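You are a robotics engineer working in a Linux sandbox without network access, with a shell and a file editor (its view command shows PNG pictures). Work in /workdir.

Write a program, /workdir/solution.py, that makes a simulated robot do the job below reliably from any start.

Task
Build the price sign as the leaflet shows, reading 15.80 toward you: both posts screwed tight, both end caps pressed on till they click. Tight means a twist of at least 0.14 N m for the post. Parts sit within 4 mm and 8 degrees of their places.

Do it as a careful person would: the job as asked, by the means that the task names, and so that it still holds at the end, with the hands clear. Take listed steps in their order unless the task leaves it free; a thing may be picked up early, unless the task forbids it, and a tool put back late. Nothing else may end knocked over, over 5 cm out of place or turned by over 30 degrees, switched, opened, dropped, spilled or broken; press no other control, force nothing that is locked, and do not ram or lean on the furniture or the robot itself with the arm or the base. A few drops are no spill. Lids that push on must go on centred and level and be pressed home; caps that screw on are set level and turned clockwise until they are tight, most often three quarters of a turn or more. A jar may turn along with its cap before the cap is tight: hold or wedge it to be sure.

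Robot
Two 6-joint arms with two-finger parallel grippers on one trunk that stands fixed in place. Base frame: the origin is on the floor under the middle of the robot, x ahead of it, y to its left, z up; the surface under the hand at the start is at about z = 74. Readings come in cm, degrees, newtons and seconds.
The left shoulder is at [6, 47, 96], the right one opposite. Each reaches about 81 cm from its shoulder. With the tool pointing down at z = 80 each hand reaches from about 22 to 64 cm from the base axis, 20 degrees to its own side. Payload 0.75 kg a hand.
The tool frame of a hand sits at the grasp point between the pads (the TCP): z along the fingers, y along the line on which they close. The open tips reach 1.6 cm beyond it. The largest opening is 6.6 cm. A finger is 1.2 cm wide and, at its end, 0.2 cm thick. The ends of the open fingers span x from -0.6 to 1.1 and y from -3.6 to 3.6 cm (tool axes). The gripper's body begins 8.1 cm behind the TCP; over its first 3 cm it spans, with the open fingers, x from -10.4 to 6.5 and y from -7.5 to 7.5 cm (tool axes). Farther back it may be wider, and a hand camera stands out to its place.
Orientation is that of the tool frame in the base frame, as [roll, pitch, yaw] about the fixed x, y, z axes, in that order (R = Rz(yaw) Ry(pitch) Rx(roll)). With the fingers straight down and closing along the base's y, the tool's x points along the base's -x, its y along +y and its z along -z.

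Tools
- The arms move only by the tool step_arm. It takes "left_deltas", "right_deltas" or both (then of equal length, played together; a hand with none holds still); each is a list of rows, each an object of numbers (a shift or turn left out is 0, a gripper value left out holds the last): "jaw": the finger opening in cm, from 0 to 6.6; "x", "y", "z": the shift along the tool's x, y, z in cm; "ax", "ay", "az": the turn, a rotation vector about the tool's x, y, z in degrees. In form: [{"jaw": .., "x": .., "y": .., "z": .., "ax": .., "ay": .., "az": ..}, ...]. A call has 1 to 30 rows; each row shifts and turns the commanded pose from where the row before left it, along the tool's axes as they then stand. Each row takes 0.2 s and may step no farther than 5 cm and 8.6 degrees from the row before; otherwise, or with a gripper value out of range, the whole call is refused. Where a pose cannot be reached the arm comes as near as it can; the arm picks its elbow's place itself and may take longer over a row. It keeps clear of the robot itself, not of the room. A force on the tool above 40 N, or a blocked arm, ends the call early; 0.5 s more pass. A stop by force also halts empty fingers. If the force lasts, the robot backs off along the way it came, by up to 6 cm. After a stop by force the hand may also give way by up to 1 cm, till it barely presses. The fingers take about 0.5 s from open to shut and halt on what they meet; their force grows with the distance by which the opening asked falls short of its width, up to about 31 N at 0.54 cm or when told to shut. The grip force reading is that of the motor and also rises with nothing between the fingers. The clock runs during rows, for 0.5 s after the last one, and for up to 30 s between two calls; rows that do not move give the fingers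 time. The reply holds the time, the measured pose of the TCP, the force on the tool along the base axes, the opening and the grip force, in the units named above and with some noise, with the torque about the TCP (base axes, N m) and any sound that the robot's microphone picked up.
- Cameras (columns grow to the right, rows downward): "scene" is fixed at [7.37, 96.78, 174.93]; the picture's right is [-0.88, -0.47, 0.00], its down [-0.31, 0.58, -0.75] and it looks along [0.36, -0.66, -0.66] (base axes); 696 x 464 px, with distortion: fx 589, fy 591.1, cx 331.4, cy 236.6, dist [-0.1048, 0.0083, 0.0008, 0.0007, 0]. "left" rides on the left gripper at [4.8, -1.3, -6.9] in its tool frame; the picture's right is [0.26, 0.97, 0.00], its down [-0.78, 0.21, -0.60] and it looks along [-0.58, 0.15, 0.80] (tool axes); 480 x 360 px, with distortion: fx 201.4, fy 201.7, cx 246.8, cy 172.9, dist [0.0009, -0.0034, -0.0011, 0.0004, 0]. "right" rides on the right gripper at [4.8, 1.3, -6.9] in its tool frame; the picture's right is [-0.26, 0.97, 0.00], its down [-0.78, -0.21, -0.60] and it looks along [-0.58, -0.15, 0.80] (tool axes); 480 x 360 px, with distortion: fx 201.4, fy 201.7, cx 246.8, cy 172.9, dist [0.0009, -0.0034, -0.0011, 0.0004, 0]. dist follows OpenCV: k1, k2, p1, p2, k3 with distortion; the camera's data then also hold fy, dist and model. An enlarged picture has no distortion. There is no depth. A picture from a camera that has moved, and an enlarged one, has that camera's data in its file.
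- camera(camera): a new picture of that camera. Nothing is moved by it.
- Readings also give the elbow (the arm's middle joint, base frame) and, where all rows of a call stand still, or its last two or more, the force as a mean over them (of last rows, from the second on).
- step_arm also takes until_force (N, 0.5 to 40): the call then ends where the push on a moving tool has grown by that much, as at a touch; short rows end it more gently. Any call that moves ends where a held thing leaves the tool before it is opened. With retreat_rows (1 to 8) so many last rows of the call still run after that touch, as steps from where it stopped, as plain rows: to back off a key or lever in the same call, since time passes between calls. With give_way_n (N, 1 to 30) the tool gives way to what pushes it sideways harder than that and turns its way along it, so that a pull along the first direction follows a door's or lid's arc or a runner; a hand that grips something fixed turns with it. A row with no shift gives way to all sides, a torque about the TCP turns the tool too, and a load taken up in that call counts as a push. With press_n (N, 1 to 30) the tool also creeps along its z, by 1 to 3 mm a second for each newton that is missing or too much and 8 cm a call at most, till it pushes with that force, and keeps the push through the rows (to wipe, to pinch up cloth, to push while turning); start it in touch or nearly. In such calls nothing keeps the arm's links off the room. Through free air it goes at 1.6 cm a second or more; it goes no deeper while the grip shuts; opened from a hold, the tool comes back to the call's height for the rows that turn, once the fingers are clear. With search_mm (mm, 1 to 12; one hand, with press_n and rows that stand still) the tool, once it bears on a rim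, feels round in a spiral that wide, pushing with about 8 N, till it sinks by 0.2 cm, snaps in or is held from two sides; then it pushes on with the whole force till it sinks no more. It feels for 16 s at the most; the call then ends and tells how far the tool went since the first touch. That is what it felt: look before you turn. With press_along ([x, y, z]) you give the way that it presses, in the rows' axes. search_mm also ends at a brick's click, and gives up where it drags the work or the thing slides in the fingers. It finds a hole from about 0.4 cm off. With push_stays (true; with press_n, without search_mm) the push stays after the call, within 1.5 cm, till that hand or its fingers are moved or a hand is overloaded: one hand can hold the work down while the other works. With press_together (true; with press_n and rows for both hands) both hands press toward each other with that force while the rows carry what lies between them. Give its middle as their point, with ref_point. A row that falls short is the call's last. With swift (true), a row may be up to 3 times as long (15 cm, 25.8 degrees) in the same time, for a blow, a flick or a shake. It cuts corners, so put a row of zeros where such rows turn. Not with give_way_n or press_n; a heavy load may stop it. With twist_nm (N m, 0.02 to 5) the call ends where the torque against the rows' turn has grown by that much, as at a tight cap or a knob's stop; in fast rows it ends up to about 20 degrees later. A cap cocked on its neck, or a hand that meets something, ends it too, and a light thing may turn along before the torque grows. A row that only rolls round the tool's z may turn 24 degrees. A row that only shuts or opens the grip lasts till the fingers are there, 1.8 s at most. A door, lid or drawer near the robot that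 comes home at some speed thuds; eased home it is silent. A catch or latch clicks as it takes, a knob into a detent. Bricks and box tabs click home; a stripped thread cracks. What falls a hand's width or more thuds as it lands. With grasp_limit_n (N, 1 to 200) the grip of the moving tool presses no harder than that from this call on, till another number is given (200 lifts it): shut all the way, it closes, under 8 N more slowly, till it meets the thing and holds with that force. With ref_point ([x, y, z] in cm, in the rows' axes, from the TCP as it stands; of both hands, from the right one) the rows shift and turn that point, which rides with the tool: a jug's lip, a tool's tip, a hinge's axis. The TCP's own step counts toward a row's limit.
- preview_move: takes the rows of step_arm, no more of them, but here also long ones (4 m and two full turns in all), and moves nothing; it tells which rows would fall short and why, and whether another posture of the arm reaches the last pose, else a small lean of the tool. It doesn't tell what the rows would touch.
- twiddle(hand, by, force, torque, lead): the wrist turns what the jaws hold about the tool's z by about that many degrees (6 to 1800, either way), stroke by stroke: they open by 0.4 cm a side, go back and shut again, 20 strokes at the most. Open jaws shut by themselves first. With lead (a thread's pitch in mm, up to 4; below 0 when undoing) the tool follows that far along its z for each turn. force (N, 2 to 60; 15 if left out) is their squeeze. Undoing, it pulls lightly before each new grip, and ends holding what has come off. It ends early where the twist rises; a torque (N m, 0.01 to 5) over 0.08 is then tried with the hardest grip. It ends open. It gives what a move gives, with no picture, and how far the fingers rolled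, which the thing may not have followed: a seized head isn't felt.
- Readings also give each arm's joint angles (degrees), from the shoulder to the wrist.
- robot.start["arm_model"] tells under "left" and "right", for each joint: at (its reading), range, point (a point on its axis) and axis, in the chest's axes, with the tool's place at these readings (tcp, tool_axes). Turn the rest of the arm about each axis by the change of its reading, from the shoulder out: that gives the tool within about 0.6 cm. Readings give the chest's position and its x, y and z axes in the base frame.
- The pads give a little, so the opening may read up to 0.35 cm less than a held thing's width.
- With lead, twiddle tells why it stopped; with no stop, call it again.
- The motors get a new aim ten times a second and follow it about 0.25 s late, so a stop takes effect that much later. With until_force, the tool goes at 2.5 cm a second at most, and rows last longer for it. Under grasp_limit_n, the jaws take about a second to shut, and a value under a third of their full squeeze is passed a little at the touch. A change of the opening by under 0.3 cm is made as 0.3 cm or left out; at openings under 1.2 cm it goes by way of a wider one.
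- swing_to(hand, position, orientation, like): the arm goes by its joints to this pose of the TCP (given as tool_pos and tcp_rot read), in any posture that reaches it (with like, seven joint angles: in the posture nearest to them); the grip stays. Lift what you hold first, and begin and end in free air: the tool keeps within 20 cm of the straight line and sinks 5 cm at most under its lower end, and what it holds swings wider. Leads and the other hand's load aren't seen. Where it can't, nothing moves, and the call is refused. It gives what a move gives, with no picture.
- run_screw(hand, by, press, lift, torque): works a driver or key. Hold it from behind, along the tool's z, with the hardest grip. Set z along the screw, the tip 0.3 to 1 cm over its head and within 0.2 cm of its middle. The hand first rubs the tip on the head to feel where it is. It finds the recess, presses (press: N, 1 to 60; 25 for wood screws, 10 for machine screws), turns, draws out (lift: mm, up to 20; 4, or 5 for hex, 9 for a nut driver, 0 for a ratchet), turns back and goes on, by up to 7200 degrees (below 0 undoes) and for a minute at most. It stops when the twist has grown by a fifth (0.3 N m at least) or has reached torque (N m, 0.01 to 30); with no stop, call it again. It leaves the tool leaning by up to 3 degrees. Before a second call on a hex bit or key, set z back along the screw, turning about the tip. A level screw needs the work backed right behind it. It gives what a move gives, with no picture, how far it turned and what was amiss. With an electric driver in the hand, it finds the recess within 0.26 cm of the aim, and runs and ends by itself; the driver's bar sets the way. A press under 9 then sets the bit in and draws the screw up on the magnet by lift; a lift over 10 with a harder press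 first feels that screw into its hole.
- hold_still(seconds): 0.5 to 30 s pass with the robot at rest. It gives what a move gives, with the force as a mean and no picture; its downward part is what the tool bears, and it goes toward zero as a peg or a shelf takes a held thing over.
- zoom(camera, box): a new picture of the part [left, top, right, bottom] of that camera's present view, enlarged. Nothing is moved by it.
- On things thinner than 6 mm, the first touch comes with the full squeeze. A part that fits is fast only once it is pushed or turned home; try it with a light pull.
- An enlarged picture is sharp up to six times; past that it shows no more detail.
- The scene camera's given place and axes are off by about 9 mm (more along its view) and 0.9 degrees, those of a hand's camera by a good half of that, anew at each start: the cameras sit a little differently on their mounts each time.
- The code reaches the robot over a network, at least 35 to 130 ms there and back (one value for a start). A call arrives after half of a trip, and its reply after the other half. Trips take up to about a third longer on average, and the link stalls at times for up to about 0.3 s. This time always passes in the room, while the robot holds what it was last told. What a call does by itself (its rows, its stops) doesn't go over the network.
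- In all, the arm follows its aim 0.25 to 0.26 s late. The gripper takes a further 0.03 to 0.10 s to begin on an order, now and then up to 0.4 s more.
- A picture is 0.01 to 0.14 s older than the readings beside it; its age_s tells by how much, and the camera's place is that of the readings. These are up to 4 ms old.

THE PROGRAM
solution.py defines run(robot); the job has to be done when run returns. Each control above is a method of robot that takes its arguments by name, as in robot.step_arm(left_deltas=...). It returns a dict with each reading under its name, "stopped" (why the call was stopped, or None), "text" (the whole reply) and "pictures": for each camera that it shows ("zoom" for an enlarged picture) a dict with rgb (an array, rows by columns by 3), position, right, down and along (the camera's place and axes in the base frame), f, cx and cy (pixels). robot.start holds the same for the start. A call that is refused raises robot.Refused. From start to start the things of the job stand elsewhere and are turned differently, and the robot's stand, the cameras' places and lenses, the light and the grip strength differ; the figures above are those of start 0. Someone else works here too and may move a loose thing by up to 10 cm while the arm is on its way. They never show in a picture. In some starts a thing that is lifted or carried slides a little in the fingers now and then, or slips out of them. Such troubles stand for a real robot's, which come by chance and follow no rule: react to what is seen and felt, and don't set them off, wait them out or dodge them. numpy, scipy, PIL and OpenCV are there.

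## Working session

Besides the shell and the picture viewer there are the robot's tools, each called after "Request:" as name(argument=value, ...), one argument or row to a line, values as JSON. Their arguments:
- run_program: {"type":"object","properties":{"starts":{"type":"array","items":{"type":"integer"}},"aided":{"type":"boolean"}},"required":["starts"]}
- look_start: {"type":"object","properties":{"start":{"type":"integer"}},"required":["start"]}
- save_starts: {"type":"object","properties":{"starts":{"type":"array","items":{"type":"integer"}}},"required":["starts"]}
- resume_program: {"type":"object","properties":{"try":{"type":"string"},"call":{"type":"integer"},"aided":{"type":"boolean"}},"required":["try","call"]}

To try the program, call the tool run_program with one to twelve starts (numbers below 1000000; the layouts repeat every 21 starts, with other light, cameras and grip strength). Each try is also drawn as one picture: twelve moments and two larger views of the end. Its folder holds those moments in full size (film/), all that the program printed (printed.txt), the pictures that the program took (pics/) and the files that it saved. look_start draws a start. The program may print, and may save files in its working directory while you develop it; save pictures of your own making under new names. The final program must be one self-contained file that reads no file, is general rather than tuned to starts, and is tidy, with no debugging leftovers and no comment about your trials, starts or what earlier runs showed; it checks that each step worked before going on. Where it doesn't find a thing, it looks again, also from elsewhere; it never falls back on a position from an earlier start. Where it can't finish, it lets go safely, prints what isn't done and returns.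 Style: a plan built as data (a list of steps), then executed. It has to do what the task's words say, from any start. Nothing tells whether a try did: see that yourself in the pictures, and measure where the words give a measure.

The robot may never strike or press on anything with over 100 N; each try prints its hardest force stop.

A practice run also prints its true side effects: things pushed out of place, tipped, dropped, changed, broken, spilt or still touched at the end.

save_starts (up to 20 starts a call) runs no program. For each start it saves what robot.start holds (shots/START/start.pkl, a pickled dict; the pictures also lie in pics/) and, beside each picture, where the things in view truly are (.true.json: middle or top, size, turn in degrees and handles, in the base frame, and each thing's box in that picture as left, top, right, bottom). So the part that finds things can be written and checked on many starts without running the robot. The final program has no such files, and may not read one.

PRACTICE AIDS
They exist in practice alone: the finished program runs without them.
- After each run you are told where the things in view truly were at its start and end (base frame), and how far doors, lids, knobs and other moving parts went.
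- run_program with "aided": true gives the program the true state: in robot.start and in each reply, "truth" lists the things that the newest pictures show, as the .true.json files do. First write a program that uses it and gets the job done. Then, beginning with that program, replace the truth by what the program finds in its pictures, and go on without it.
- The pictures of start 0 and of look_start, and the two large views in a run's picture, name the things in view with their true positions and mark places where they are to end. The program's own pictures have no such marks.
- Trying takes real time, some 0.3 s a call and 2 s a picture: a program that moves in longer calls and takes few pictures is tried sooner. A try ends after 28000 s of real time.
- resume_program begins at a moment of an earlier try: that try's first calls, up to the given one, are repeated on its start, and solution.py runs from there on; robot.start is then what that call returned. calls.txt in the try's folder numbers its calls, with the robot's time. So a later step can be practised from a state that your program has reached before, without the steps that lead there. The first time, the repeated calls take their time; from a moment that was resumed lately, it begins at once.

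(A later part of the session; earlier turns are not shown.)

```bash
cd /workdir; grep -v "^  v[0-9]" runs/053_start339/log.txt | cut -c1-200 | sed -n 30,110p; cat runs/053_start339/printed.txt | tail -20
```

```text
## 5 lay the left cap ready call 107 cpu 22 wall 255
   jaw 2.07 2.2 lean 7.126547503821067 skew 0.0 q [  42.   46.   79.   -3.   50. -136.] at [-0.43  0.    2.1 ]
== saved s6 at call 135
## 6 lay the right cap ready call 135 cpu 24 wall 320
   jaw 2.07 2.2 lean 15.078071227910959 skew 0.0 q [ 41.  56.  59.   8.  50. 150.] at [-0.56  0.    2.04]
== saved s7 at call 156
## 7 lay the left post ready call 156 cpu 27 wall 373
!! TROUBLE lay the left post ready : the left post is not where it was
   examine left post scene [34.05 13.48 75.26] 116.0 -0.0 [0.78 0.69 0.74 0.48 0.69 0.5  0.79 0.81]
   examine left post left [34.06 13.45 75.29] -86.0 0.0 [0.96 0.77 0.96 0.96 0.74 0.78 0.74 0.58 0.96 0.96]
      ends left post left 44 0.8905161498138716
   jaw 2.38 2.5 lean 44.89789579242977 skew 7.790718050265495e-15 q [  37.   33.  125.  115.   32. -149.] at [ 0.88 -0.    4.66]
      ends left post left 48 0.8962144876961904
== saved s8 at call 201
## 8 lay the right post ready call 201 cpu 51 wall 539
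      ends right post right 20 0.8308946423546831
   DOUBT 0.25390208582959617 0.9007848135046812
   jaw 2.38 2.5 lean 26.84710321066648 skew 0.0 q [ 24.  65.  43.  -7.  44. 161.] at [ 1.09 -0.29  1.61]
  [216 step_arm] {} stopped in row 5 (right hand): the held thing left the tool; the commanded pose is now the | ['time_s: 355.7']
!! TROUBLE lay the right post ready : the right arm was stopped: stopped in row 5 (right hand): the held thing left the tool; the commanded pose is now the measured one
   examine right post scene [ 75.9  -24.32  75.26] 8.0 -0.0 [0.98 0.74 0.98 0.66 0.76 0.5  0.71 0.71 0.98 0.98]
   examine right post right [ 75.81 -24.31  75.4 ] -104.0 0.0 [0.96 0.58 0.52 0.96 0.96 0.75 0.42 0.51 0.97 0.97]
== saved s9 at call 230
## 9 lay the frame ready call 230 cpu 61 wall 585
      ends frame right 55 0.9808563993735747
   jaw 2.73 2.8 lean 0.3940963534058704 skew 0.0 q [ 36.  26. 119.  -1.  34. -51.] at [-0.3   0.    2.25]
      ends frame right 57 0.9750674393093377
== saved s10 at call 249
## 10 lay the rail ready call 249 cpu 63 wall 609
== saved s11 at call 249
## 11 lay the left cap ready call 249 cpu 63 wall 609
== saved s12 at call 249
## 12 lay the right cap ready call 249 cpu 63 wall 609
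== saved s13 at call 249
## 13 lay the left post ready call 249 cpu 63 wall 609
== saved s14 at call 249
## 14 lay the right post ready call 249 cpu 63 wall 609
== saved s15 at call 249
## 15 lay the frame ready call 249 cpu 63 wall 609
== saved s16 at call 249
## 16 lay the rail ready call 249 cpu 63 wall 609
== saved s17 at call 249
## 17 draw the base within reach call 249 cpu 63 wall 609
      ends base right 3 None
      ends base scene 14 0.6428571428571429
   grip y [-0.85  0.53  0.  ] z [ 0.26  0.42 -0.87] q [ 27.  53.  66.  25.  36. -47.]
   drag [0. 0. 0.] 7.0 [-9.5 -6.9  6.4] 0.74
   drag [-0.4   0.12  0.02] 7.343530073250449 [31.3 -2.4 -0.3] 0.74
   drag [-2.58  0.71  0.01] 7.453335922492286 [27.5 -4.1 -1.5] 0.74
   drag [-4.23  1.17  0.01] 7.532835260468119 [25.1 -4.2 -0.7] 0.74
   drag [-6.12  1.75 -0.01] 7.390043320765585 [22.8 -2.5 -0.5] 0.74
   drag [-7.74  2.24 -0.01] 7.192316924572324 [25.4 -2.4 -0.5] 0.74
      ends base right 5 None
      ends base scene 28 0.8571428571428571
  pull right 9.0 [-9.98  3.27 -0.01] pred err [ 0.08 -0.6  -0.    0.   -0.01  3.63] [54.51 -2.49 74.01] -114.88628812453763
      ends base left 36 0.8611111111111112
   grip y [0.84 0.51 0.21] z [ 0.41 -0.33 -0.85] q [ 38.  58.  57.   2.  34. -22.]
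   drag [0. 0. 0.] 7.0 [-14.   12.9   5.7] 0.86
   drag [-0.57  0.04  0.07] 8.00269085395091 [34.1 -6.4  0.1] 0.86
   drag [-2.66  0.49 -0.04] 7.3603775442062584 [33.  -2.6  0.7] 0.82
   drag [-4.6   0.71 -0.05] 6.67496499560049 [31.3 -3.3  0.2] 0.82
   drag [-6.8   0.9  -0.06] 5.721729698326897 [29.   0.  -0.4] 0.78
  [285 step_arm] {} stopped in row 6 (left hand): the held thing left the tool; the commanded pose is now the  | ['time_s: 452.1']
      ends base left 0 None
      ends base scene 2 None
  pull left -9.0 [-13.98  -0.73   0.01] pred err [-1.5   0.55 -0.   -0.01 -0.   -5.38] [49.44 -3.25 74.01] -94.3825046610613
      ends base left 14 1.0
   grip y [-1.   -0.09  0.  ] z [ 0.03 -0.34 -0.94] q [ 38.  54.  61.  21.  53. 125.]
   drag [0. 0. 0.] 7.0 [0.  1.7 5.3] 0.7
   drag [-0.51  0.02  0.02] 7.3620205239105445 [ 31.5 -12.2  -0.4] 0.74
   drag [-2.82  0.39  0.  ] 7.407341579460052 [24.9 -7.9 -1.9] 0.74
   drag [-5.2   0.69 -0.02] 7.052181794026467 [ 25.8 -10.9  -1. ] 0.74
   drag [-7.63  0.94  0.  ] 7.082650797187398 [23.5 -9.9  0.3] 0.74
   drag [-9.82  1.16  0.01] 7.302762293192629 [ 24.4 -12.8  -0.2] 0.74
   drag [-11.84   1.42   0.03] 7.731397147717985 [ 24.4 -13.9   0.9] 0.74
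      ends base left 18 1.0
  pull left -9.0 [-13.93   1.37   0.  ] pred err [ 0.14 -0.6  -0.   -0.01 -0.01 -3.62] [40.72 -0.91 74.02] -61.98796288838209
      ends base right 46 0.9782608695652174
   grip y [-0.81  0.59  0.  ] z [ 0.1   0.14 -0.98] q [ 44.  45.  78.   2.  46. -11.]
   drag [0. 0. 0.] 7.0 [14.6 14.8 -1. ] 0.74
   drag [-1.07  0.75  0.01] 7.1620736060258565 [ 10.4 -14.3   0.7] 0.78
Trying to lay the left post ready: the left post is not where it was
Trying to lay the right post ready: the right arm was stopped: stopped in row 5 (right hand): the held thing left the tool; the commanded pose is now the measured one
Trying to lay the right post ready: the right arm was stopped: stopped in row 13 (right hand): the held thing left the tool; the commanded pose is now the measured one
Trying to lay the right post ready: not found: right post
Trying to lay the right post ready: not found: right post
Trying to lay the right post ready: the right post is out of reach
Trying to lay the right post ready: the right post is out of reach
Trying to lay the right post ready: the right post is out of reach
Trying to lay the right post ready: the right post is out of reach
Trying to lay the right post ready: the right post is out of reach
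Trying to lay the right post ready: the right post is out of reach
Trying to lay the right post ready: the right post is out of reach
GAVE UP lay the right post ready
```

```bash
cd /workdir; cat src/k_job.py src/i_find.py
```

```text
from j_skills import *
# ---------------------------------------------------------------- the job

PRICE, PITCH = '15.80', 0.125
Step = namedtuple('Step', 'title action arguments', defaults=[()])


class Builder(Handler):
    """The steps of the job."""

    def lane(self):
        """The part of the table over which the base has yet to slide, and where the sign is built."""
        return [np.vstack([apply(T, BASE.skin) for T in (self.base.world, WORK)])]

    def in_lane(self, part):
        P = apply(part.world, part.shape.skin)
        return self.holder(part) or part.parent is None and self.table.at(self.table.from_outlines(self.lane()), P).min() < berth(P)

    def stage(self, part, end, clear):
        """Moves a part over the table until one move takes it to one of the grasps end; returns that move."""
        for _ in range(6):
            start = grasps_now(self, part)
            if start is None:
                self.pick(part, tight_move(self, part))
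                continue
            direct, in_way = best_move(self, part.kind, start, end), clear and self.in_lane(part)
            if direct.cost < 8 and not in_way:
                return direct
            cost, spot, move = best_stop(self, part, start, end, self.lane() if clear else [])
            if direct.cost <= cost and np.isfinite(direct.cost) and not in_way:
                return direct
            if move is None:
                break
            self.pick(part, move)
            self.put(move.arm, spot @ move.spin)
        raise Trouble(f'no way is found to bring the {part.name} to its place')

    def make_ready(self, part, T, urgency):
        """Clears a part out of the base's lane, to where it can be taken to the pose T on the base.

        A part that is hemmed in waits for a later, more urgent round, as there may be more room by then.
        """
        if part.ready or urgency + bool(self.in_lane(part)) < 2 and grasps_now(self, part) is None:
            return
        self.stage(part, fitting_grasps(self, part, WORK @ T, crowded=False), True)
        part.ready = True

    def haul(self, arm, stud, shift):
        """Draws a pinched stud along, bearing down ever more if the fingertips ride up; returns how far it went."""
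        start, gripped, weight = self.base.world, arm.tool.world, 7.0
        aims = arm.aims_for(arm.paced(arm.straight(pose(shift) @ gripped), 0.4))
        aims, shares = np.array(4 * aims[:1] + aims), np.minimum(np.arange(1, len(aims) + 5) / 5, 1)
        with contextlib.suppress(Trouble):
            for some in np.array_split(np.arange(len(aims)), len(aims) // 6 + 1):
                moved = apply(arm.tool.world, TIP) - apply(gripped, TIP)
                weight = np.clip(weight + 15 * moved[2], 3, 16)
                force = towing_force(towed(start, stud, moved * (1, 1, 0))[-1], shift)
                log('   drag', moved, weight, arm.force, arm.jaw)
                if 0.45 < arm.jaw < 1.3:
                    arm.send([aims[k] + arm.yielding(shares[k] * force - weight * Z) for k in some])
        moved = (apply(arm.tool.world, TIP) - apply(gripped, TIP)) * (1, 1, 0)
        return moved if arm.jaw > 0.45 else unit(moved) * max(np.linalg.norm(moved) - 2.5, 0)

    def pull(self, arm, stud, tool, shift):
        """Pinches a stud, draws the base by it and looks where the base has got to."""
        base = self.base
        tool = inv(base.world) @ tool
        self.park(self.other(arm))
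        self.go(arm, arm.solve(base.world @ tool @ pose(-BACK_OFF * Z)), STUD_OPENING)
        self.check_lying(arm, base)
        arm.glide(base.world @ tool @ pose(-1.8 * Z))
        self.check_lying(arm, base, apply(base.world, stud), 6)
        arm.glide(base.world @ tool)
        arm.settle(base.world @ tool, 0.15, 0.1)
        arm.grip(0)
        log('   grip y', arm.tool.world[:3, 1], 'z', arm.tool.world[:3, 2], 'q', arm.q.round())
        base.T = towed(base.world, stud, self.haul(arm, stud, shift))[-1]
        self.belief.loosen(base, slack(0.3, 2.0) * ON_TABLE)
        arm.anchor()
        self.withdraw(arm, STUD_OPENING)
        predicted = base.world  # dev
        self.confirm(self.picture(self.scene, base.middle, 20), base, slack(0.3, 2.0) * ON_TABLE)
        self.check_lying(arm, base)
        log('  pull', arm.side, stud[0], shift, 'pred err', twist(inv(predicted) @ base.world) * [1, 1, 1, 57, 57, 57], base.at, heading(base.world))

    def draw_base(self):
        failed = []
        for pulls in range(14):
            distance, turned = apart(self.base.world, WORK)
            if distance < 2 + pulls / 6 and turned < 3 + pulls / 3:
                return
            before, (arm, stud, tool, shift) = self.base.world, next_pull(self, self.base, failed)
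            self.pull(arm, stud, tool, shift)
            failed = failed + [(arm, stud[0])] if apart(before, self.base.world)[0] < 0.5 else []
        raise Trouble('the base could not be drawn within reach')

    def seat(self, part, place):
        """Fetches a part and lowers it into its place; returns the arm and the pose that the part has there."""
        move = self.stage(part, fitting_grasps(self, part, place.parent.world @ place.T), False)
        self.pick(part, move)
        part.seats[place.parent] = place.T
        self.lower(move.arm, place, move.spin)
        return move.arm, place.T @ move.spin

    @staticmethod
    def sits(part, place):
        return (part.parent is place.parent and np.linalg.norm(part.T[:3, 3] - place.T[:3, 3]) < 0.3 + place.rest
                and angle(part.T[:3, 2], Z) < 5)

    def insert(self, part, place):
        if not self.sits(part, place):
            arm, T = self.seat(part, place)
            self.let_go(arm, place.parent.world @ T, place.parent, slack((0.1, 0.05, 0.03 + place.rest), (1, 0.2, 0.3)))
            log('   sits', twist(inv(T) @ part.T) * [1, 1, 1, 57, 57, 57])
        if not self.sits(part, place):
            raise Trouble(f'the {part.name} does not sit in its place')

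    def stroke(self, arm, post, squeeze, count, resisted):
        """Grips a post on its stud and turns it by up to count times 30 degrees; returns whether it resisted."""
        arm.grip(0, grasp_limit_n=squeeze)
        rise, twists = post.T[2, 3] - BASE_TOP, [0.0, 0.0]
        while len(twists) < count + 2 and arm.jaw > 2 and not (rise < 0.12 and min(twists[-2:]) > resisted):
            reply = arm.step([{'az': 15, 'z': PITCH / 24}] * 2)
            twists.append(reply[arm.side + '_torque'][2])
            rise -= PITCH / 12
        log('   stroke h %.2f' % (post.T[2, 3] - BASE_TOP), arm.jaw, twists[2:], arm.q[5].round(), arm.force)
        arm.grip(3.6, grasp_limit_n=200)
        post.T = pose((BASE_TOP + max(rise, 0) - post.T[2, 3]) * Z) @ post.T
        return min(twists[-2:]) > resisted

    def wind_back(self, arm, post):
        """Centres the open fingers on a post with the wrist wound back; returns how high the post stands."""
        arm.anchor()
        q = arm.solve(pose(post.at + 7.6 * Z) @ turn(Z, np.arange(0, 360, 5.0)) @ DOWN)
        q = q[np.abs(q[:, 5] - 155 * arm.chain.sign).argmin()]
        arm.follow([q])
        view = self.picture(arm.camera)
        self.confirm(view, self.base, 2 * NUDGED)
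        if self.confirm(view, post, slack((0, 0, 0.1))) < 0.35:
            raise Lost(post)
        arm.settle(pose(post.at + 7.6 * Z, arm.frames(q)[2][:3, :3]), 0.1, 0.2)
        return post.T[2, 3] - BASE_TOP

    def set_on_stud(self, post, place):
        """Leaves an open hand round the top of a post that stands on its stud; returns the arm."""
        if self.sits(post, place):
            grasps = fitting_grasps(self, post, post.world)
            move = best_move(self, post.kind, grasps, grasps)
            self.reach(post, move)
            return move.arm
        arm, T = self.seat(post, place)
        seat, arm.held = place.parent.world @ T, None
        self.belief.attach(post, place.parent)
        self.belief.loosen(post, slack(0.3, 3))
        self.belief.constrain(post, place.parent, seat, seat, slack((0.02, 0.02, np.inf), (0.3, 0.3, np.inf)))
        arm.grip(3.6)
        return arm

    def screw(self, post, place):
        """Turns a post on its stud until it is down and the fingers slip on it in a firm grip."""
        arm, snug = self.set_on_stud(post, place), False
        tests = itertools.chain([(25, 4, 0.23), (200, 4, 0.21), (200, 4, 0.19)], itertools.repeat((200, 4, 0.17)))
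        for _ in range(14):
            height = self.wind_back(arm, post)
            if snug and height < 0.15 and self.stroke(arm, post, *next(tests)):
                arm.anchor()
                return self.withdraw(arm, 3.6)
            snug = snug and height < 0.15 or self.stroke(arm, post, 15, 10, 0.16) or height < 0.06
        raise Trouble(f'the {post.name} does not come tight')

    def press_on(self, cap, place):
        """Sets a cap on its pin and presses on it with the shut fingertips until it clicks."""
        self.insert(cap, place)

        def over(height, rolls=0.0):
            return pose(cap.at + (CAP.high[2] + height) * Z) @ turn(Z, rolls) @ DOWN @ pose(-TIP)

        options = []
        for arm in self.arms:
            rolls = np.arange(0, 360, 15.0)
            q = arm.solve(over(BACK_OFF, rolls))
            good = (joint_room(q) > 3) & (joint_room(arm.solve(over(0, rolls))) > 3)
            options += zip(np.linalg.norm((q[good] - arm.q) * SWAY, axis=1) - q[good, 2], itertools.repeat(arm), rolls[good])
        if not options:
            raise Trouble(f'the {cap.name} is out of reach')
        _, arm, roll = min(options, key=lambda option: option[0])
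        self.park(self.other(arm))
        self.go(arm, arm.solve(over(BACK_OFF, roll)), 3.0)
        arm.glide(over(1.5, roll))
        self.check_lying(arm, cap, cap.middle, 5)
        arm.grip(0)
        arm.settle(over(0.6, roll), 0.08, 0.2)
        arm.sink(over(-0.8, roll), 32)
        arm.glide(over(BACK_OFF, roll))
        if sum(arm.clicks for arm in self.arms) <= self.caps.index(cap):
            raise Trouble(f'the {cap.name} did not click')

    def review(self, jobs):
        """Makes sure that every part is still in its place, from close by where the scene camera leaves a doubt."""
        self.stand_clear()
        marks = self.look(self.scene, self.frame.middle, 22)
        for part, place in jobs:
            mark = marks.get(part, 1)
            if mark < 0.3 and (camera := self.visit(part.middle, 26, lambda sights: angle(sights, self.base.world[:3, 1]))):
                mark = self.confirm(self.picture(camera), part, slack(0.02, 0.1))
            if mark < 0.3 or not self.sits(part, place):
                raise Trouble(f'the {part.name} is not seen in its place')
        self.stand_clear()

    def plan(self):
        base, frame = self.base, self.frame
        posts = [(part, Place(base, pose(stud), 1.1, 0.5)) for part, stud in zip(self.posts, STUDS)]
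        framing = frame, Place(base, pose((BASE_TOP + POST_TOP) * Z), 1.6)
        tiles = [(self.tiles[sign], Place(frame, pose((x, 0, BEAM_TOP)), 1.4)) for sign, x in zip(PRICE, SLOT_X)]
        railing = self.rail, Place(frame, pose(UPRIGHT_TOP * Z), 2.6)
        caps = [(part, Place(frame, pose((s * PIN_X, 0, UPRIGHT_TOP + RAIL_TOP)), 1.2, 0.27)) for part, s in zip(self.caps, (-1, 1))]
        offer = self.card, Place(frame, pose((UPRIGHT_TOP + RAIL_TOP) * Z), 1.4)
        loose = [(part, place.T if place.parent is base else framing[1].T @ place.T) for part, place in [*caps, *posts, framing, railing]]
        readying = [[Step(f'lay the {part.name} ready', self.make_ready, (part, T, urgency)) for part, T in loose] for urgency in range(3)]
        return [Step('find the large things', self.sight_table),
                *(Step(f'calibrate the {arm.side} arm', self.calibrate, (arm,)) for arm in self.arms),
                Step('find all parts', self.take_stock),
                Step('read the tiles', self.read_tiles),
                *readying[0],
                *readying[1],
                Step('draw the base within reach', self.draw_base),
                *readying[2],
                *(Step(f'screw the {job[0].name} tight', self.screw, job) for job in posts),
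                *(Step(f'seat the {job[0].name}', self.insert, job) for job in [framing, *tiles, railing]),
                *(Step(f'press the {job[0].name} on', self.press_on, job) for job in caps),
                Step('seat the card', self.insert, offer),
                Step('check the finished sign', self.review, ([*posts, framing, *tiles, railing, *caps, offer],))]

    def attempt(self, step, tries=10, search=True):
        """Carries out a step, anew after any trouble and a search for what is missing; returns whether it worked."""
        last = None
        for _ in range(tries):
            try:
                if last is not None:
                    self.recover(last)
                if last is not None and search:
                    self.survey()
                step.action(*step.arguments)
                return True
            except (Trouble, self.robot.Refused, ValueError) as trouble:
                print(f'Trying to {step.title}: {trouble}')
                log('!! TROUBLE', step.title, ':', str(trouble)[:200])
                last = trouble
        return False


def run(robot):
    builder = Builder(robot)
    plan = builder.plan()
    done = list(itertools.takewhile(builder.attempt, plan))
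    if len(done) == len(plan):
        print('The sign is built.')
    else:
        print('Not done:', '; '.join(dict.fromkeys(step.title for step in plan[len(done):])))
        builder.attempt(Step('let go and stand clear', builder.stand_clear), 4, search=False)
from h_grasps import *
from scipy.optimize import linear_sum_assignment
# ---------------------------------------------------------------- finding the things

def overhead(view, level, scale):
    """An empty view straight down from a view's place, with scale pixels to the cm on a level over the table.

    Also returns where each of its pixels lies in the given view.
    """
    eye = view.camera.at
    camera = Node('overhead', pose(eye, [[0, 1, 0], [1, 0, 0], [0, 0, -1]]))
    above = View(np.zeros((100 * scale, 160 * scale, 1), np.float32), scale * (eye[2] - level), (eye[1::-1] - (-80, 10)) * scale, camera)
    pixels = np.stack(np.meshgrid(np.arange(above.w), np.arange(above.h)), -1)
    uv, z = view.project(above.on_level(pixels, level))
    return above, np.where(z[..., None] > 1, uv, -9).astype(np.float32), above.on_level(pixels, TABLE)


def stencil(above, pieces, T, origin, size, band):
    """For each colour of the pieces at the pose T: 1 where it should show, and less than 0 in a band round them."""
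    labels = np.zeros((size, size), np.uint8)
    for k, (shape, offset) in enumerate(pieces):
        labels[above.paint(np.zeros_like(labels), shape, T @ offset, origin=origin) > 0] = k + 1
    around = (cv2.dilate(labels, np.ones((2 * band + 1,) * 2)) > 0) & (labels == 0)
< truncated lines 284-321 >
...()), spread, pose(apply(T, pieces[0][0].middle)))
    bodies = [Node('piece', offset, shape, root) for shape, offset in pieces]
    still = View(view.raw, view.f, view.centre, Node('camera', view.camera.world), view.blind)
    return agreement(fit(belief, still, bodies, bodies + others)), root.T


def distinct(poses, shape, spins, count):
    """The first few of the poses that differ from one another by more than a symmetry."""
    kept, boxes = [], np.array([apply(spin, shape.box) for spin in spins])
    for T in poses:
        gaps = [np.abs(apply(T, boxes) - apply(other, shape.box)).max((1, 2)).min() for other in kept]
        if len(kept) < count and min(gaps, default=np.inf) > 0.8 + 0.05 * shape.span:
            kept.append(T)
    return kept


SIGNS = '0135689.'
FONT = """
...####... .......... ...###.... ..######.. ...#####.. ....###... ...####... ..........
..######.. ....##.... ..######.. ..######.. ...#####.. ..######.. ..######.. ..........
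..##..##.. ....##.... ..#...##.. ..##...... ..##...#.. ..##..##.. ..##..##.. ..........
.###..##.. .....#.... ......##.. ..##...... ..##...... ..##..##.. .##...##.. ..........
.###..###. .....#.... ......##.. ..#####... ..#####... ..##..##.. .###...#.. ..........
.##...###. .....#.... ...####... ..######.. .#######.. ..######.. ..##..###. ..........
.##...###. .....#.... ...#####.. ......##.. .########. ..######.. ..#######. ..........
.###..###. .....#.... .....###.. ......###. .###..###. ..##.###.. ...#####.. ..........
.###..###. .....#.... ......###. ......###. ..##...##. .##...###. ......##.. ..........
..##..##.. .....#.... ......###. ......##.. ..##...##. .###..###. ......##.. ..........
..######.. ....###... .###..##.. .###.###.. ..###.##.. .###..###. ..##.###.. ....###...
...####... ...####... ..######.. ..#####... ...#####.. ..######.. ..#####... ...####...
....##.... ....###... ...####... ...###.... ....##.... ...####... ...###.... ....###...
"""
GLYPHS = {sign: cv2.resize(np.float32([[c == '#' for c in row] for row in FONT.split()[k::len(SIGNS)]]), (60, 78))
          for k, sign in enumerate(SIGNS)}


def legibility(view, T, sign):
    """How well the front of a tile at T shows a sign, up to 1."""
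    x, z = np.meshgrid(np.arange(-1.8, 1.8, 0.05), np.arange(6.0, 1.5, -0.05))
    c = view.sample(view.project(apply(T, np.stack([x, np.full_like(x, -0.5), z], -1)))[0])
    return cv2.matchTemplate(1 - c[..., 1] / (c[..., 0] + 0.02), GLYPHS[sign], cv2.TM_CCOEFF_NORMED).max()


def rearrange(parts, order):
    """Gives each of several like parts the place of another."""
    for part, (T, slot) in zip(parts, [(parts[k].T, parts[k].slot) for k in order]):
        part.T, part.slot = T, slot


LOOKOUTS = [(60, 25), (66, 38), (68, 8), (40, 25), (40, 48), (33, 0), (60, -25), (66, -35), (40, -25), (40, -48)]


class Surveyor(Cell):
    """Knows which things there are, and finds those that are missing."""

    def __init__(self, robot):
        super().__init__(robot)
        self.everything = []
        self.rack, self.base, self.leaflet = (self.enlist(Node(name, shape=shape)) for name, shape in
                                              (('rack', RACK), ('base', BASE), ('leaflet', LEAFLET)))
        self.frame, self.rail = (self.enlist(Part(name, KINDS[name])) for name in ('frame', 'rail'))
        self.stand = self.enlist(Node('card stand', shape=STAND))
        self.card = self.enlist(Part('card', KINDS['card']), self.stand, pose(STAND_TOP * Z), slack((0.1, 0.05, 0), (1.5, 0, 0.3)))
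        self.enlist(Node('flash', shape=FLASH), self.card)
        self.tiles = {sign: self.enlist(Part(f'tile "{sign}"', KINDS['tile']), self.rack, pose((*slot, RACK_TOP)),
                                        slack((0.03, 0.03, 0), (0.5, 0, 0.3))) for sign, slot in zip(SIGNS, RACK_SLOTS)}
        self.posts, self.caps = ([self.enlist(Part(f'{side} {name}', KINDS[name])) for side in ('left', 'right')]
                                 for name in ('post', 'cap'))
        for stud, post in zip(STUDS, self.posts):
            self.enlist(Node('stud', shape=STUD), self.base, pose(stud))
            self.enlist(Node('spigot', shape=SPIGOT), post)

    def enlist(self, node, parent=None, T=np.eye(4), spread=None):
        """Adds a thing that is yet to be found, or one that rides on another, fixed there unless it has a spread."""
        node.T, node.parent = T, parent
        self.everything.append(node)
        if parent is None:
            self.missing.append(node)
        if parent is None or spread is not None:
            self.belief.add(node, slack() if spread is None else spread)
        return node

    def set_missing(self, node, missing):
        self.missing = [body for body in self.everything if (missing if body is node else body in self.missing)]
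        self.things = [body for body in self.everything if not any(body.rides_on(other) for other in self.missing)]

    def lose(self, node):
        """Gives a thing up as missing; it keeps the pose in which it was last believed to be."""
        if self.holder(node):
            self.holder(node).held = None
        self.belief.pin(node, node.world, None, slack())
        self.set_missing(node, True)

    def pieces(self, node):
        return [(body.shape, inv(node.world) @ body.world) for body in self.everything if body.rides_on(node)]

    def guesses(self, node, view):
        """Where a view suggests that a thing lies on the table."""
        shape, loose = node.shape, isinstance(node, Part)
        hidden = np.zeros_like(view.blind)
        for body in self.things:
            if view.shows(body) and not (shape is TILE and body is self.rack):
                covered = view.paint(np.zeros_like(hidden), EASEL if body is self.leaflet else body.shape, body.world, 0.3)
                hidden |= covered * (view.colour_map('black') > 0.3) if body is self.base and node.carried else covered
        pieces = [piece for piece in self.pieces(node) if piece[0] not in (STUD, SPIGOT)]
        yaws = np.arange(*((0, 360) if loose else (-168, -10)), 6 if shape.span > 15 else 15)
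        margin = -1 if node is self.leaflet else 0.5 if shape.span > 12 else 2
        farthest = 85 if loose else np.inf
        return sightings(view, hidden, lambda P: (self.table.at(self.table.from_edge, P) > margin) & (P[..., 0] < farthest), pieces,
                         node.kind.rests if loose else [np.eye(4)], yaws)

    def overlaps(self, shape, T):
        """Whether a shape at T would reach well into a known thing."""
        return any(min(shape.distance(apply(inv(T) @ body.world, body.shape.skin)).min(),
                       body.shape.distance(apply(inv(body.world) @ T, shape.skin)).min()) < -0.65 for body in self.things)

    def propped(self, node, T):
        """The pose T of a lying part that may have fallen, raised and tipped as the base beneath it demands."""
        shape, length = node.shape, T[:3, :3] @ node.shape.length
        if not node.carried or self.base in self.missing or abs(length[2]) > 0.7:
            return T
        poses = about(apply(T, shape.middle), turn(np.cross(Z, length), 90 - angle(length, Z) + np.arange(-30, 31))) @ T
        P = shape.skin @ poses[:, :3, :3].transpose(0, 2, 1) + poses[:, None, :3, 3]
        on_base = (np.abs(apply(inv(self.base.world), P)[..., :2]) < BASE.high[:2] - 0.3).all(2)
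        lifts = (TABLE + BASE_TOP * on_base - P[..., 2]).max(1)
        return pose(lifts.min() * Z) @ poses[lifts.argmin()] if on_base.any() or abs(length[2]) > 0.02 else T

    def examine(self, node, camera, poses, spread, parent=None):
        """Looks closely at a place where a missing thing may have one of the poses; returns whether it is there."""
        shape, pieces, place = node.shape, self.pieces(node), Node('place', pose(apply(poses[0], node.shape.middle)))
        close = self.picture(camera, place.at, 0.55 * shape.span + 3)
        others = [body for body in self.things if close.shows(body)]
        free = np.hypot(spread, self.belief.doubt(place, camera) * (1 - ON_TABLE))

        def merit(trial):
            return trial[0] - 0.12 * (trial[2][2, 2] < 0.9) - (parent is None and self.overlaps(shape, trial[1]))

        trials = [(*try_pose(close, pieces, others, T, free), T) for T in poses]
        trials += [(*try_pose(close, pieces, others, T, free), guess) for _, T, guess in sorted(trials, key=merit)[-2:]]
        mark, T, guess = max(trials, key=merit)
        log('   examine', node.name, camera.name, apply(T, shape.middle), heading(T).round(), T[2, 2].round(1), np.array([t[0] for t in trials]))
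        if mark < (0.5 if node is self.leaflet else 0.6) or parent is None and self.overlaps(shape, T):
            return False
        self.belief.pin(node, T, None, slack(3, 8), place.T)
        self.set_missing(node, False)
        node.mark = mark
        fit(self.belief, close, self.bodies_of(node), others + self.bodies_of(node), search=False)
        self.belief.constrain(node, parent, guess, pose(node.middle), (5 * spread if parent else np.where(spread > 0, np.inf, 0)) + 1e-3)
        self.belief.attach(node, parent)
        return True

    def locate(self, node, view, hints=()):
        """Looks for a missing thing in its seats, at the hinted poses and wherever a view seems to show it."""
        shape, loose = node.shape, isinstance(node, Part)
        for parent, T in node.seats.items() if loose else ():
            if parent in self.things and self.examine(node, view.camera, [parent.world @ T], slack(0.15, 2), parent):
                return
        spread = slack(2.5, 7) if node is self.leaflet else slack(0.3 + shape.span / 50, 5)
        guesses = np.array(distinct([*hints, *self.guesses(node, view)], shape, node.kind.spins if loose else [np.eye(4)], 40))
        for _ in range(5):
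            if not len(guesses):
                return
            near = np.linalg.norm((guesses - guesses[0]) @ np.r_[shape.middle, 1], axis=1) < shape.span / 2
            if self.examine(node, view.camera, [self.propped(node, T) for T in guesses[near][:8]], spread * ON_TABLE):
                return
            guesses = guesses[~near]

    def search(self, camera):
        """Fits the known things in a camera's view, and looks in it for the missing ones, the large ones first."""
        view = self.picture(camera)
        self.take_in(view)
        self.table.note(view)
        for node in list(self.missing):
            earlier = [other.shape for other in self.missing[:self.missing.index(node)]]
            if node.shape not in earlier and (node.shape.span > 12 or all(shape.span < 12 for shape in earlier)):
                self.locate(node, view)

    def overlook(self):
        """Moves the arms out of the scene camera's way and searches its view, twice if they still hide much."""
        for choice in range(1 + any(np.ptp(rests[:, 0]) for rests in self.rests.values())):
            for arm in self.arms:
                self.park(arm, choice)
            self.search(self.scene)

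    def inspect(self, part):
        """Makes sure of a lying part from close by and from the side, where its two ends can be told apart.

        After a poor view the better of the two findings is kept, and the part is looked at from elsewhere.
        """
        length = part.world[:3, :3] @ part.shape.length * (1, 1, 0)
        for again in range(3):
            camera = self.visit(part.middle, 18 + part.shape.span / 3, lambda sights: (
                np.abs(angle(sights, -Z) - 35) + 60 * np.abs(sights @ length) + self.random.uniform(0, 15, len(sights))))
            if camera is None:
                return
            view = self.picture(camera)
            self.take_in(view)
            self.table.note(view)
            before, earlier = self.belief.save(), part.mark
            self.lose(part)
            self.locate(part, view, [part.T, about(part.middle, turn(Z, 180)) @ part.T])
            mark = 0.0 if part in self.missing else part.mark
            if mark > 0.8 or not mark and (again or earlier < 0.85):
                return
            if mark < earlier:
                self.belief.restore(before)
                self.set_missing(part, False)

    def survey(self):
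        """Looks for the missing things from the scene camera, and then with the hands from all over the table."""
        points = [(*node.middle[:2], TABLE + 3) for node in self.missing if node.at.any()] + [(*xy, TABLE + 3) for xy in LOOKOUTS]
        for point in [None, *points, None]:
            before = list(self.missing)
            if not before:
                return
            if point is None:
                self.overlook()
            elif camera := self.visit(np.array(point), 32):
                self.search(camera)
            for node in before:
                if node not in self.missing and isinstance(node, Part) and node.parent is None:
                    self.inspect(node)
        if self.leaflet in self.missing:
            self.everything.remove(self.leaflet)
            self.set_missing(self.leaflet, False)
        if self.missing:
            raise Trouble('not found: ' + ', '.join(node.name for node in self.missing))

    def sight_table(self):
        """Finds the large things with the scene camera, so that the arms have landmarks."""
        for arm in self.arms:
            arm.anchor()
        self.overlook()
        if self.rack in self.missing and self.base in self.missing:
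            raise Trouble('neither the base nor the rack is seen')

    def take_stock(self):
        """Makes sure of each loose part, finds the rest, and tells the left ones from the right ones."""
        for part in sorted(self.things, key=lambda body: body.at[1]):
            if isinstance(part, Part) and part.parent is None:
                self.inspect(part)
        self.survey()
        for pair in (self.posts, self.caps):
            rearrange(pair, np.argsort([-part.at[1] for part in pair]))

    def read_tiles(self):
        """Reads the tiles in the rack, from close by if the scene camera doesn't show them well."""
        tiles, point, front = list(self.tiles.values()), self.rack.middle + 2 * Z, self.rack.world[:3, 1]
        for arm in self.arms:
            self.park(arm)
        for distance in (None, 26, 22):
            camera = distance and self.visit(point, distance, lambda sights: 2 * angle(sights, front - Z)) or self.scene
            view = self.picture(camera, point, 13)
            self.take_in(view)
            scores = np.array([[legibility(view, tile.world, sign) for tile in tiles] for sign in SIGNS])
            signs, order = linear_sum_assignment(-scores)
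            log('   read', order, scores[signs, order])
            if scores[signs, order].min() > 0.65:
                rearrange(tiles, order)
                for part in [*tiles, self.card]:
                    part.seats[part.parent] = part.T
                return
        raise Trouble('the tiles cannot be read')
```

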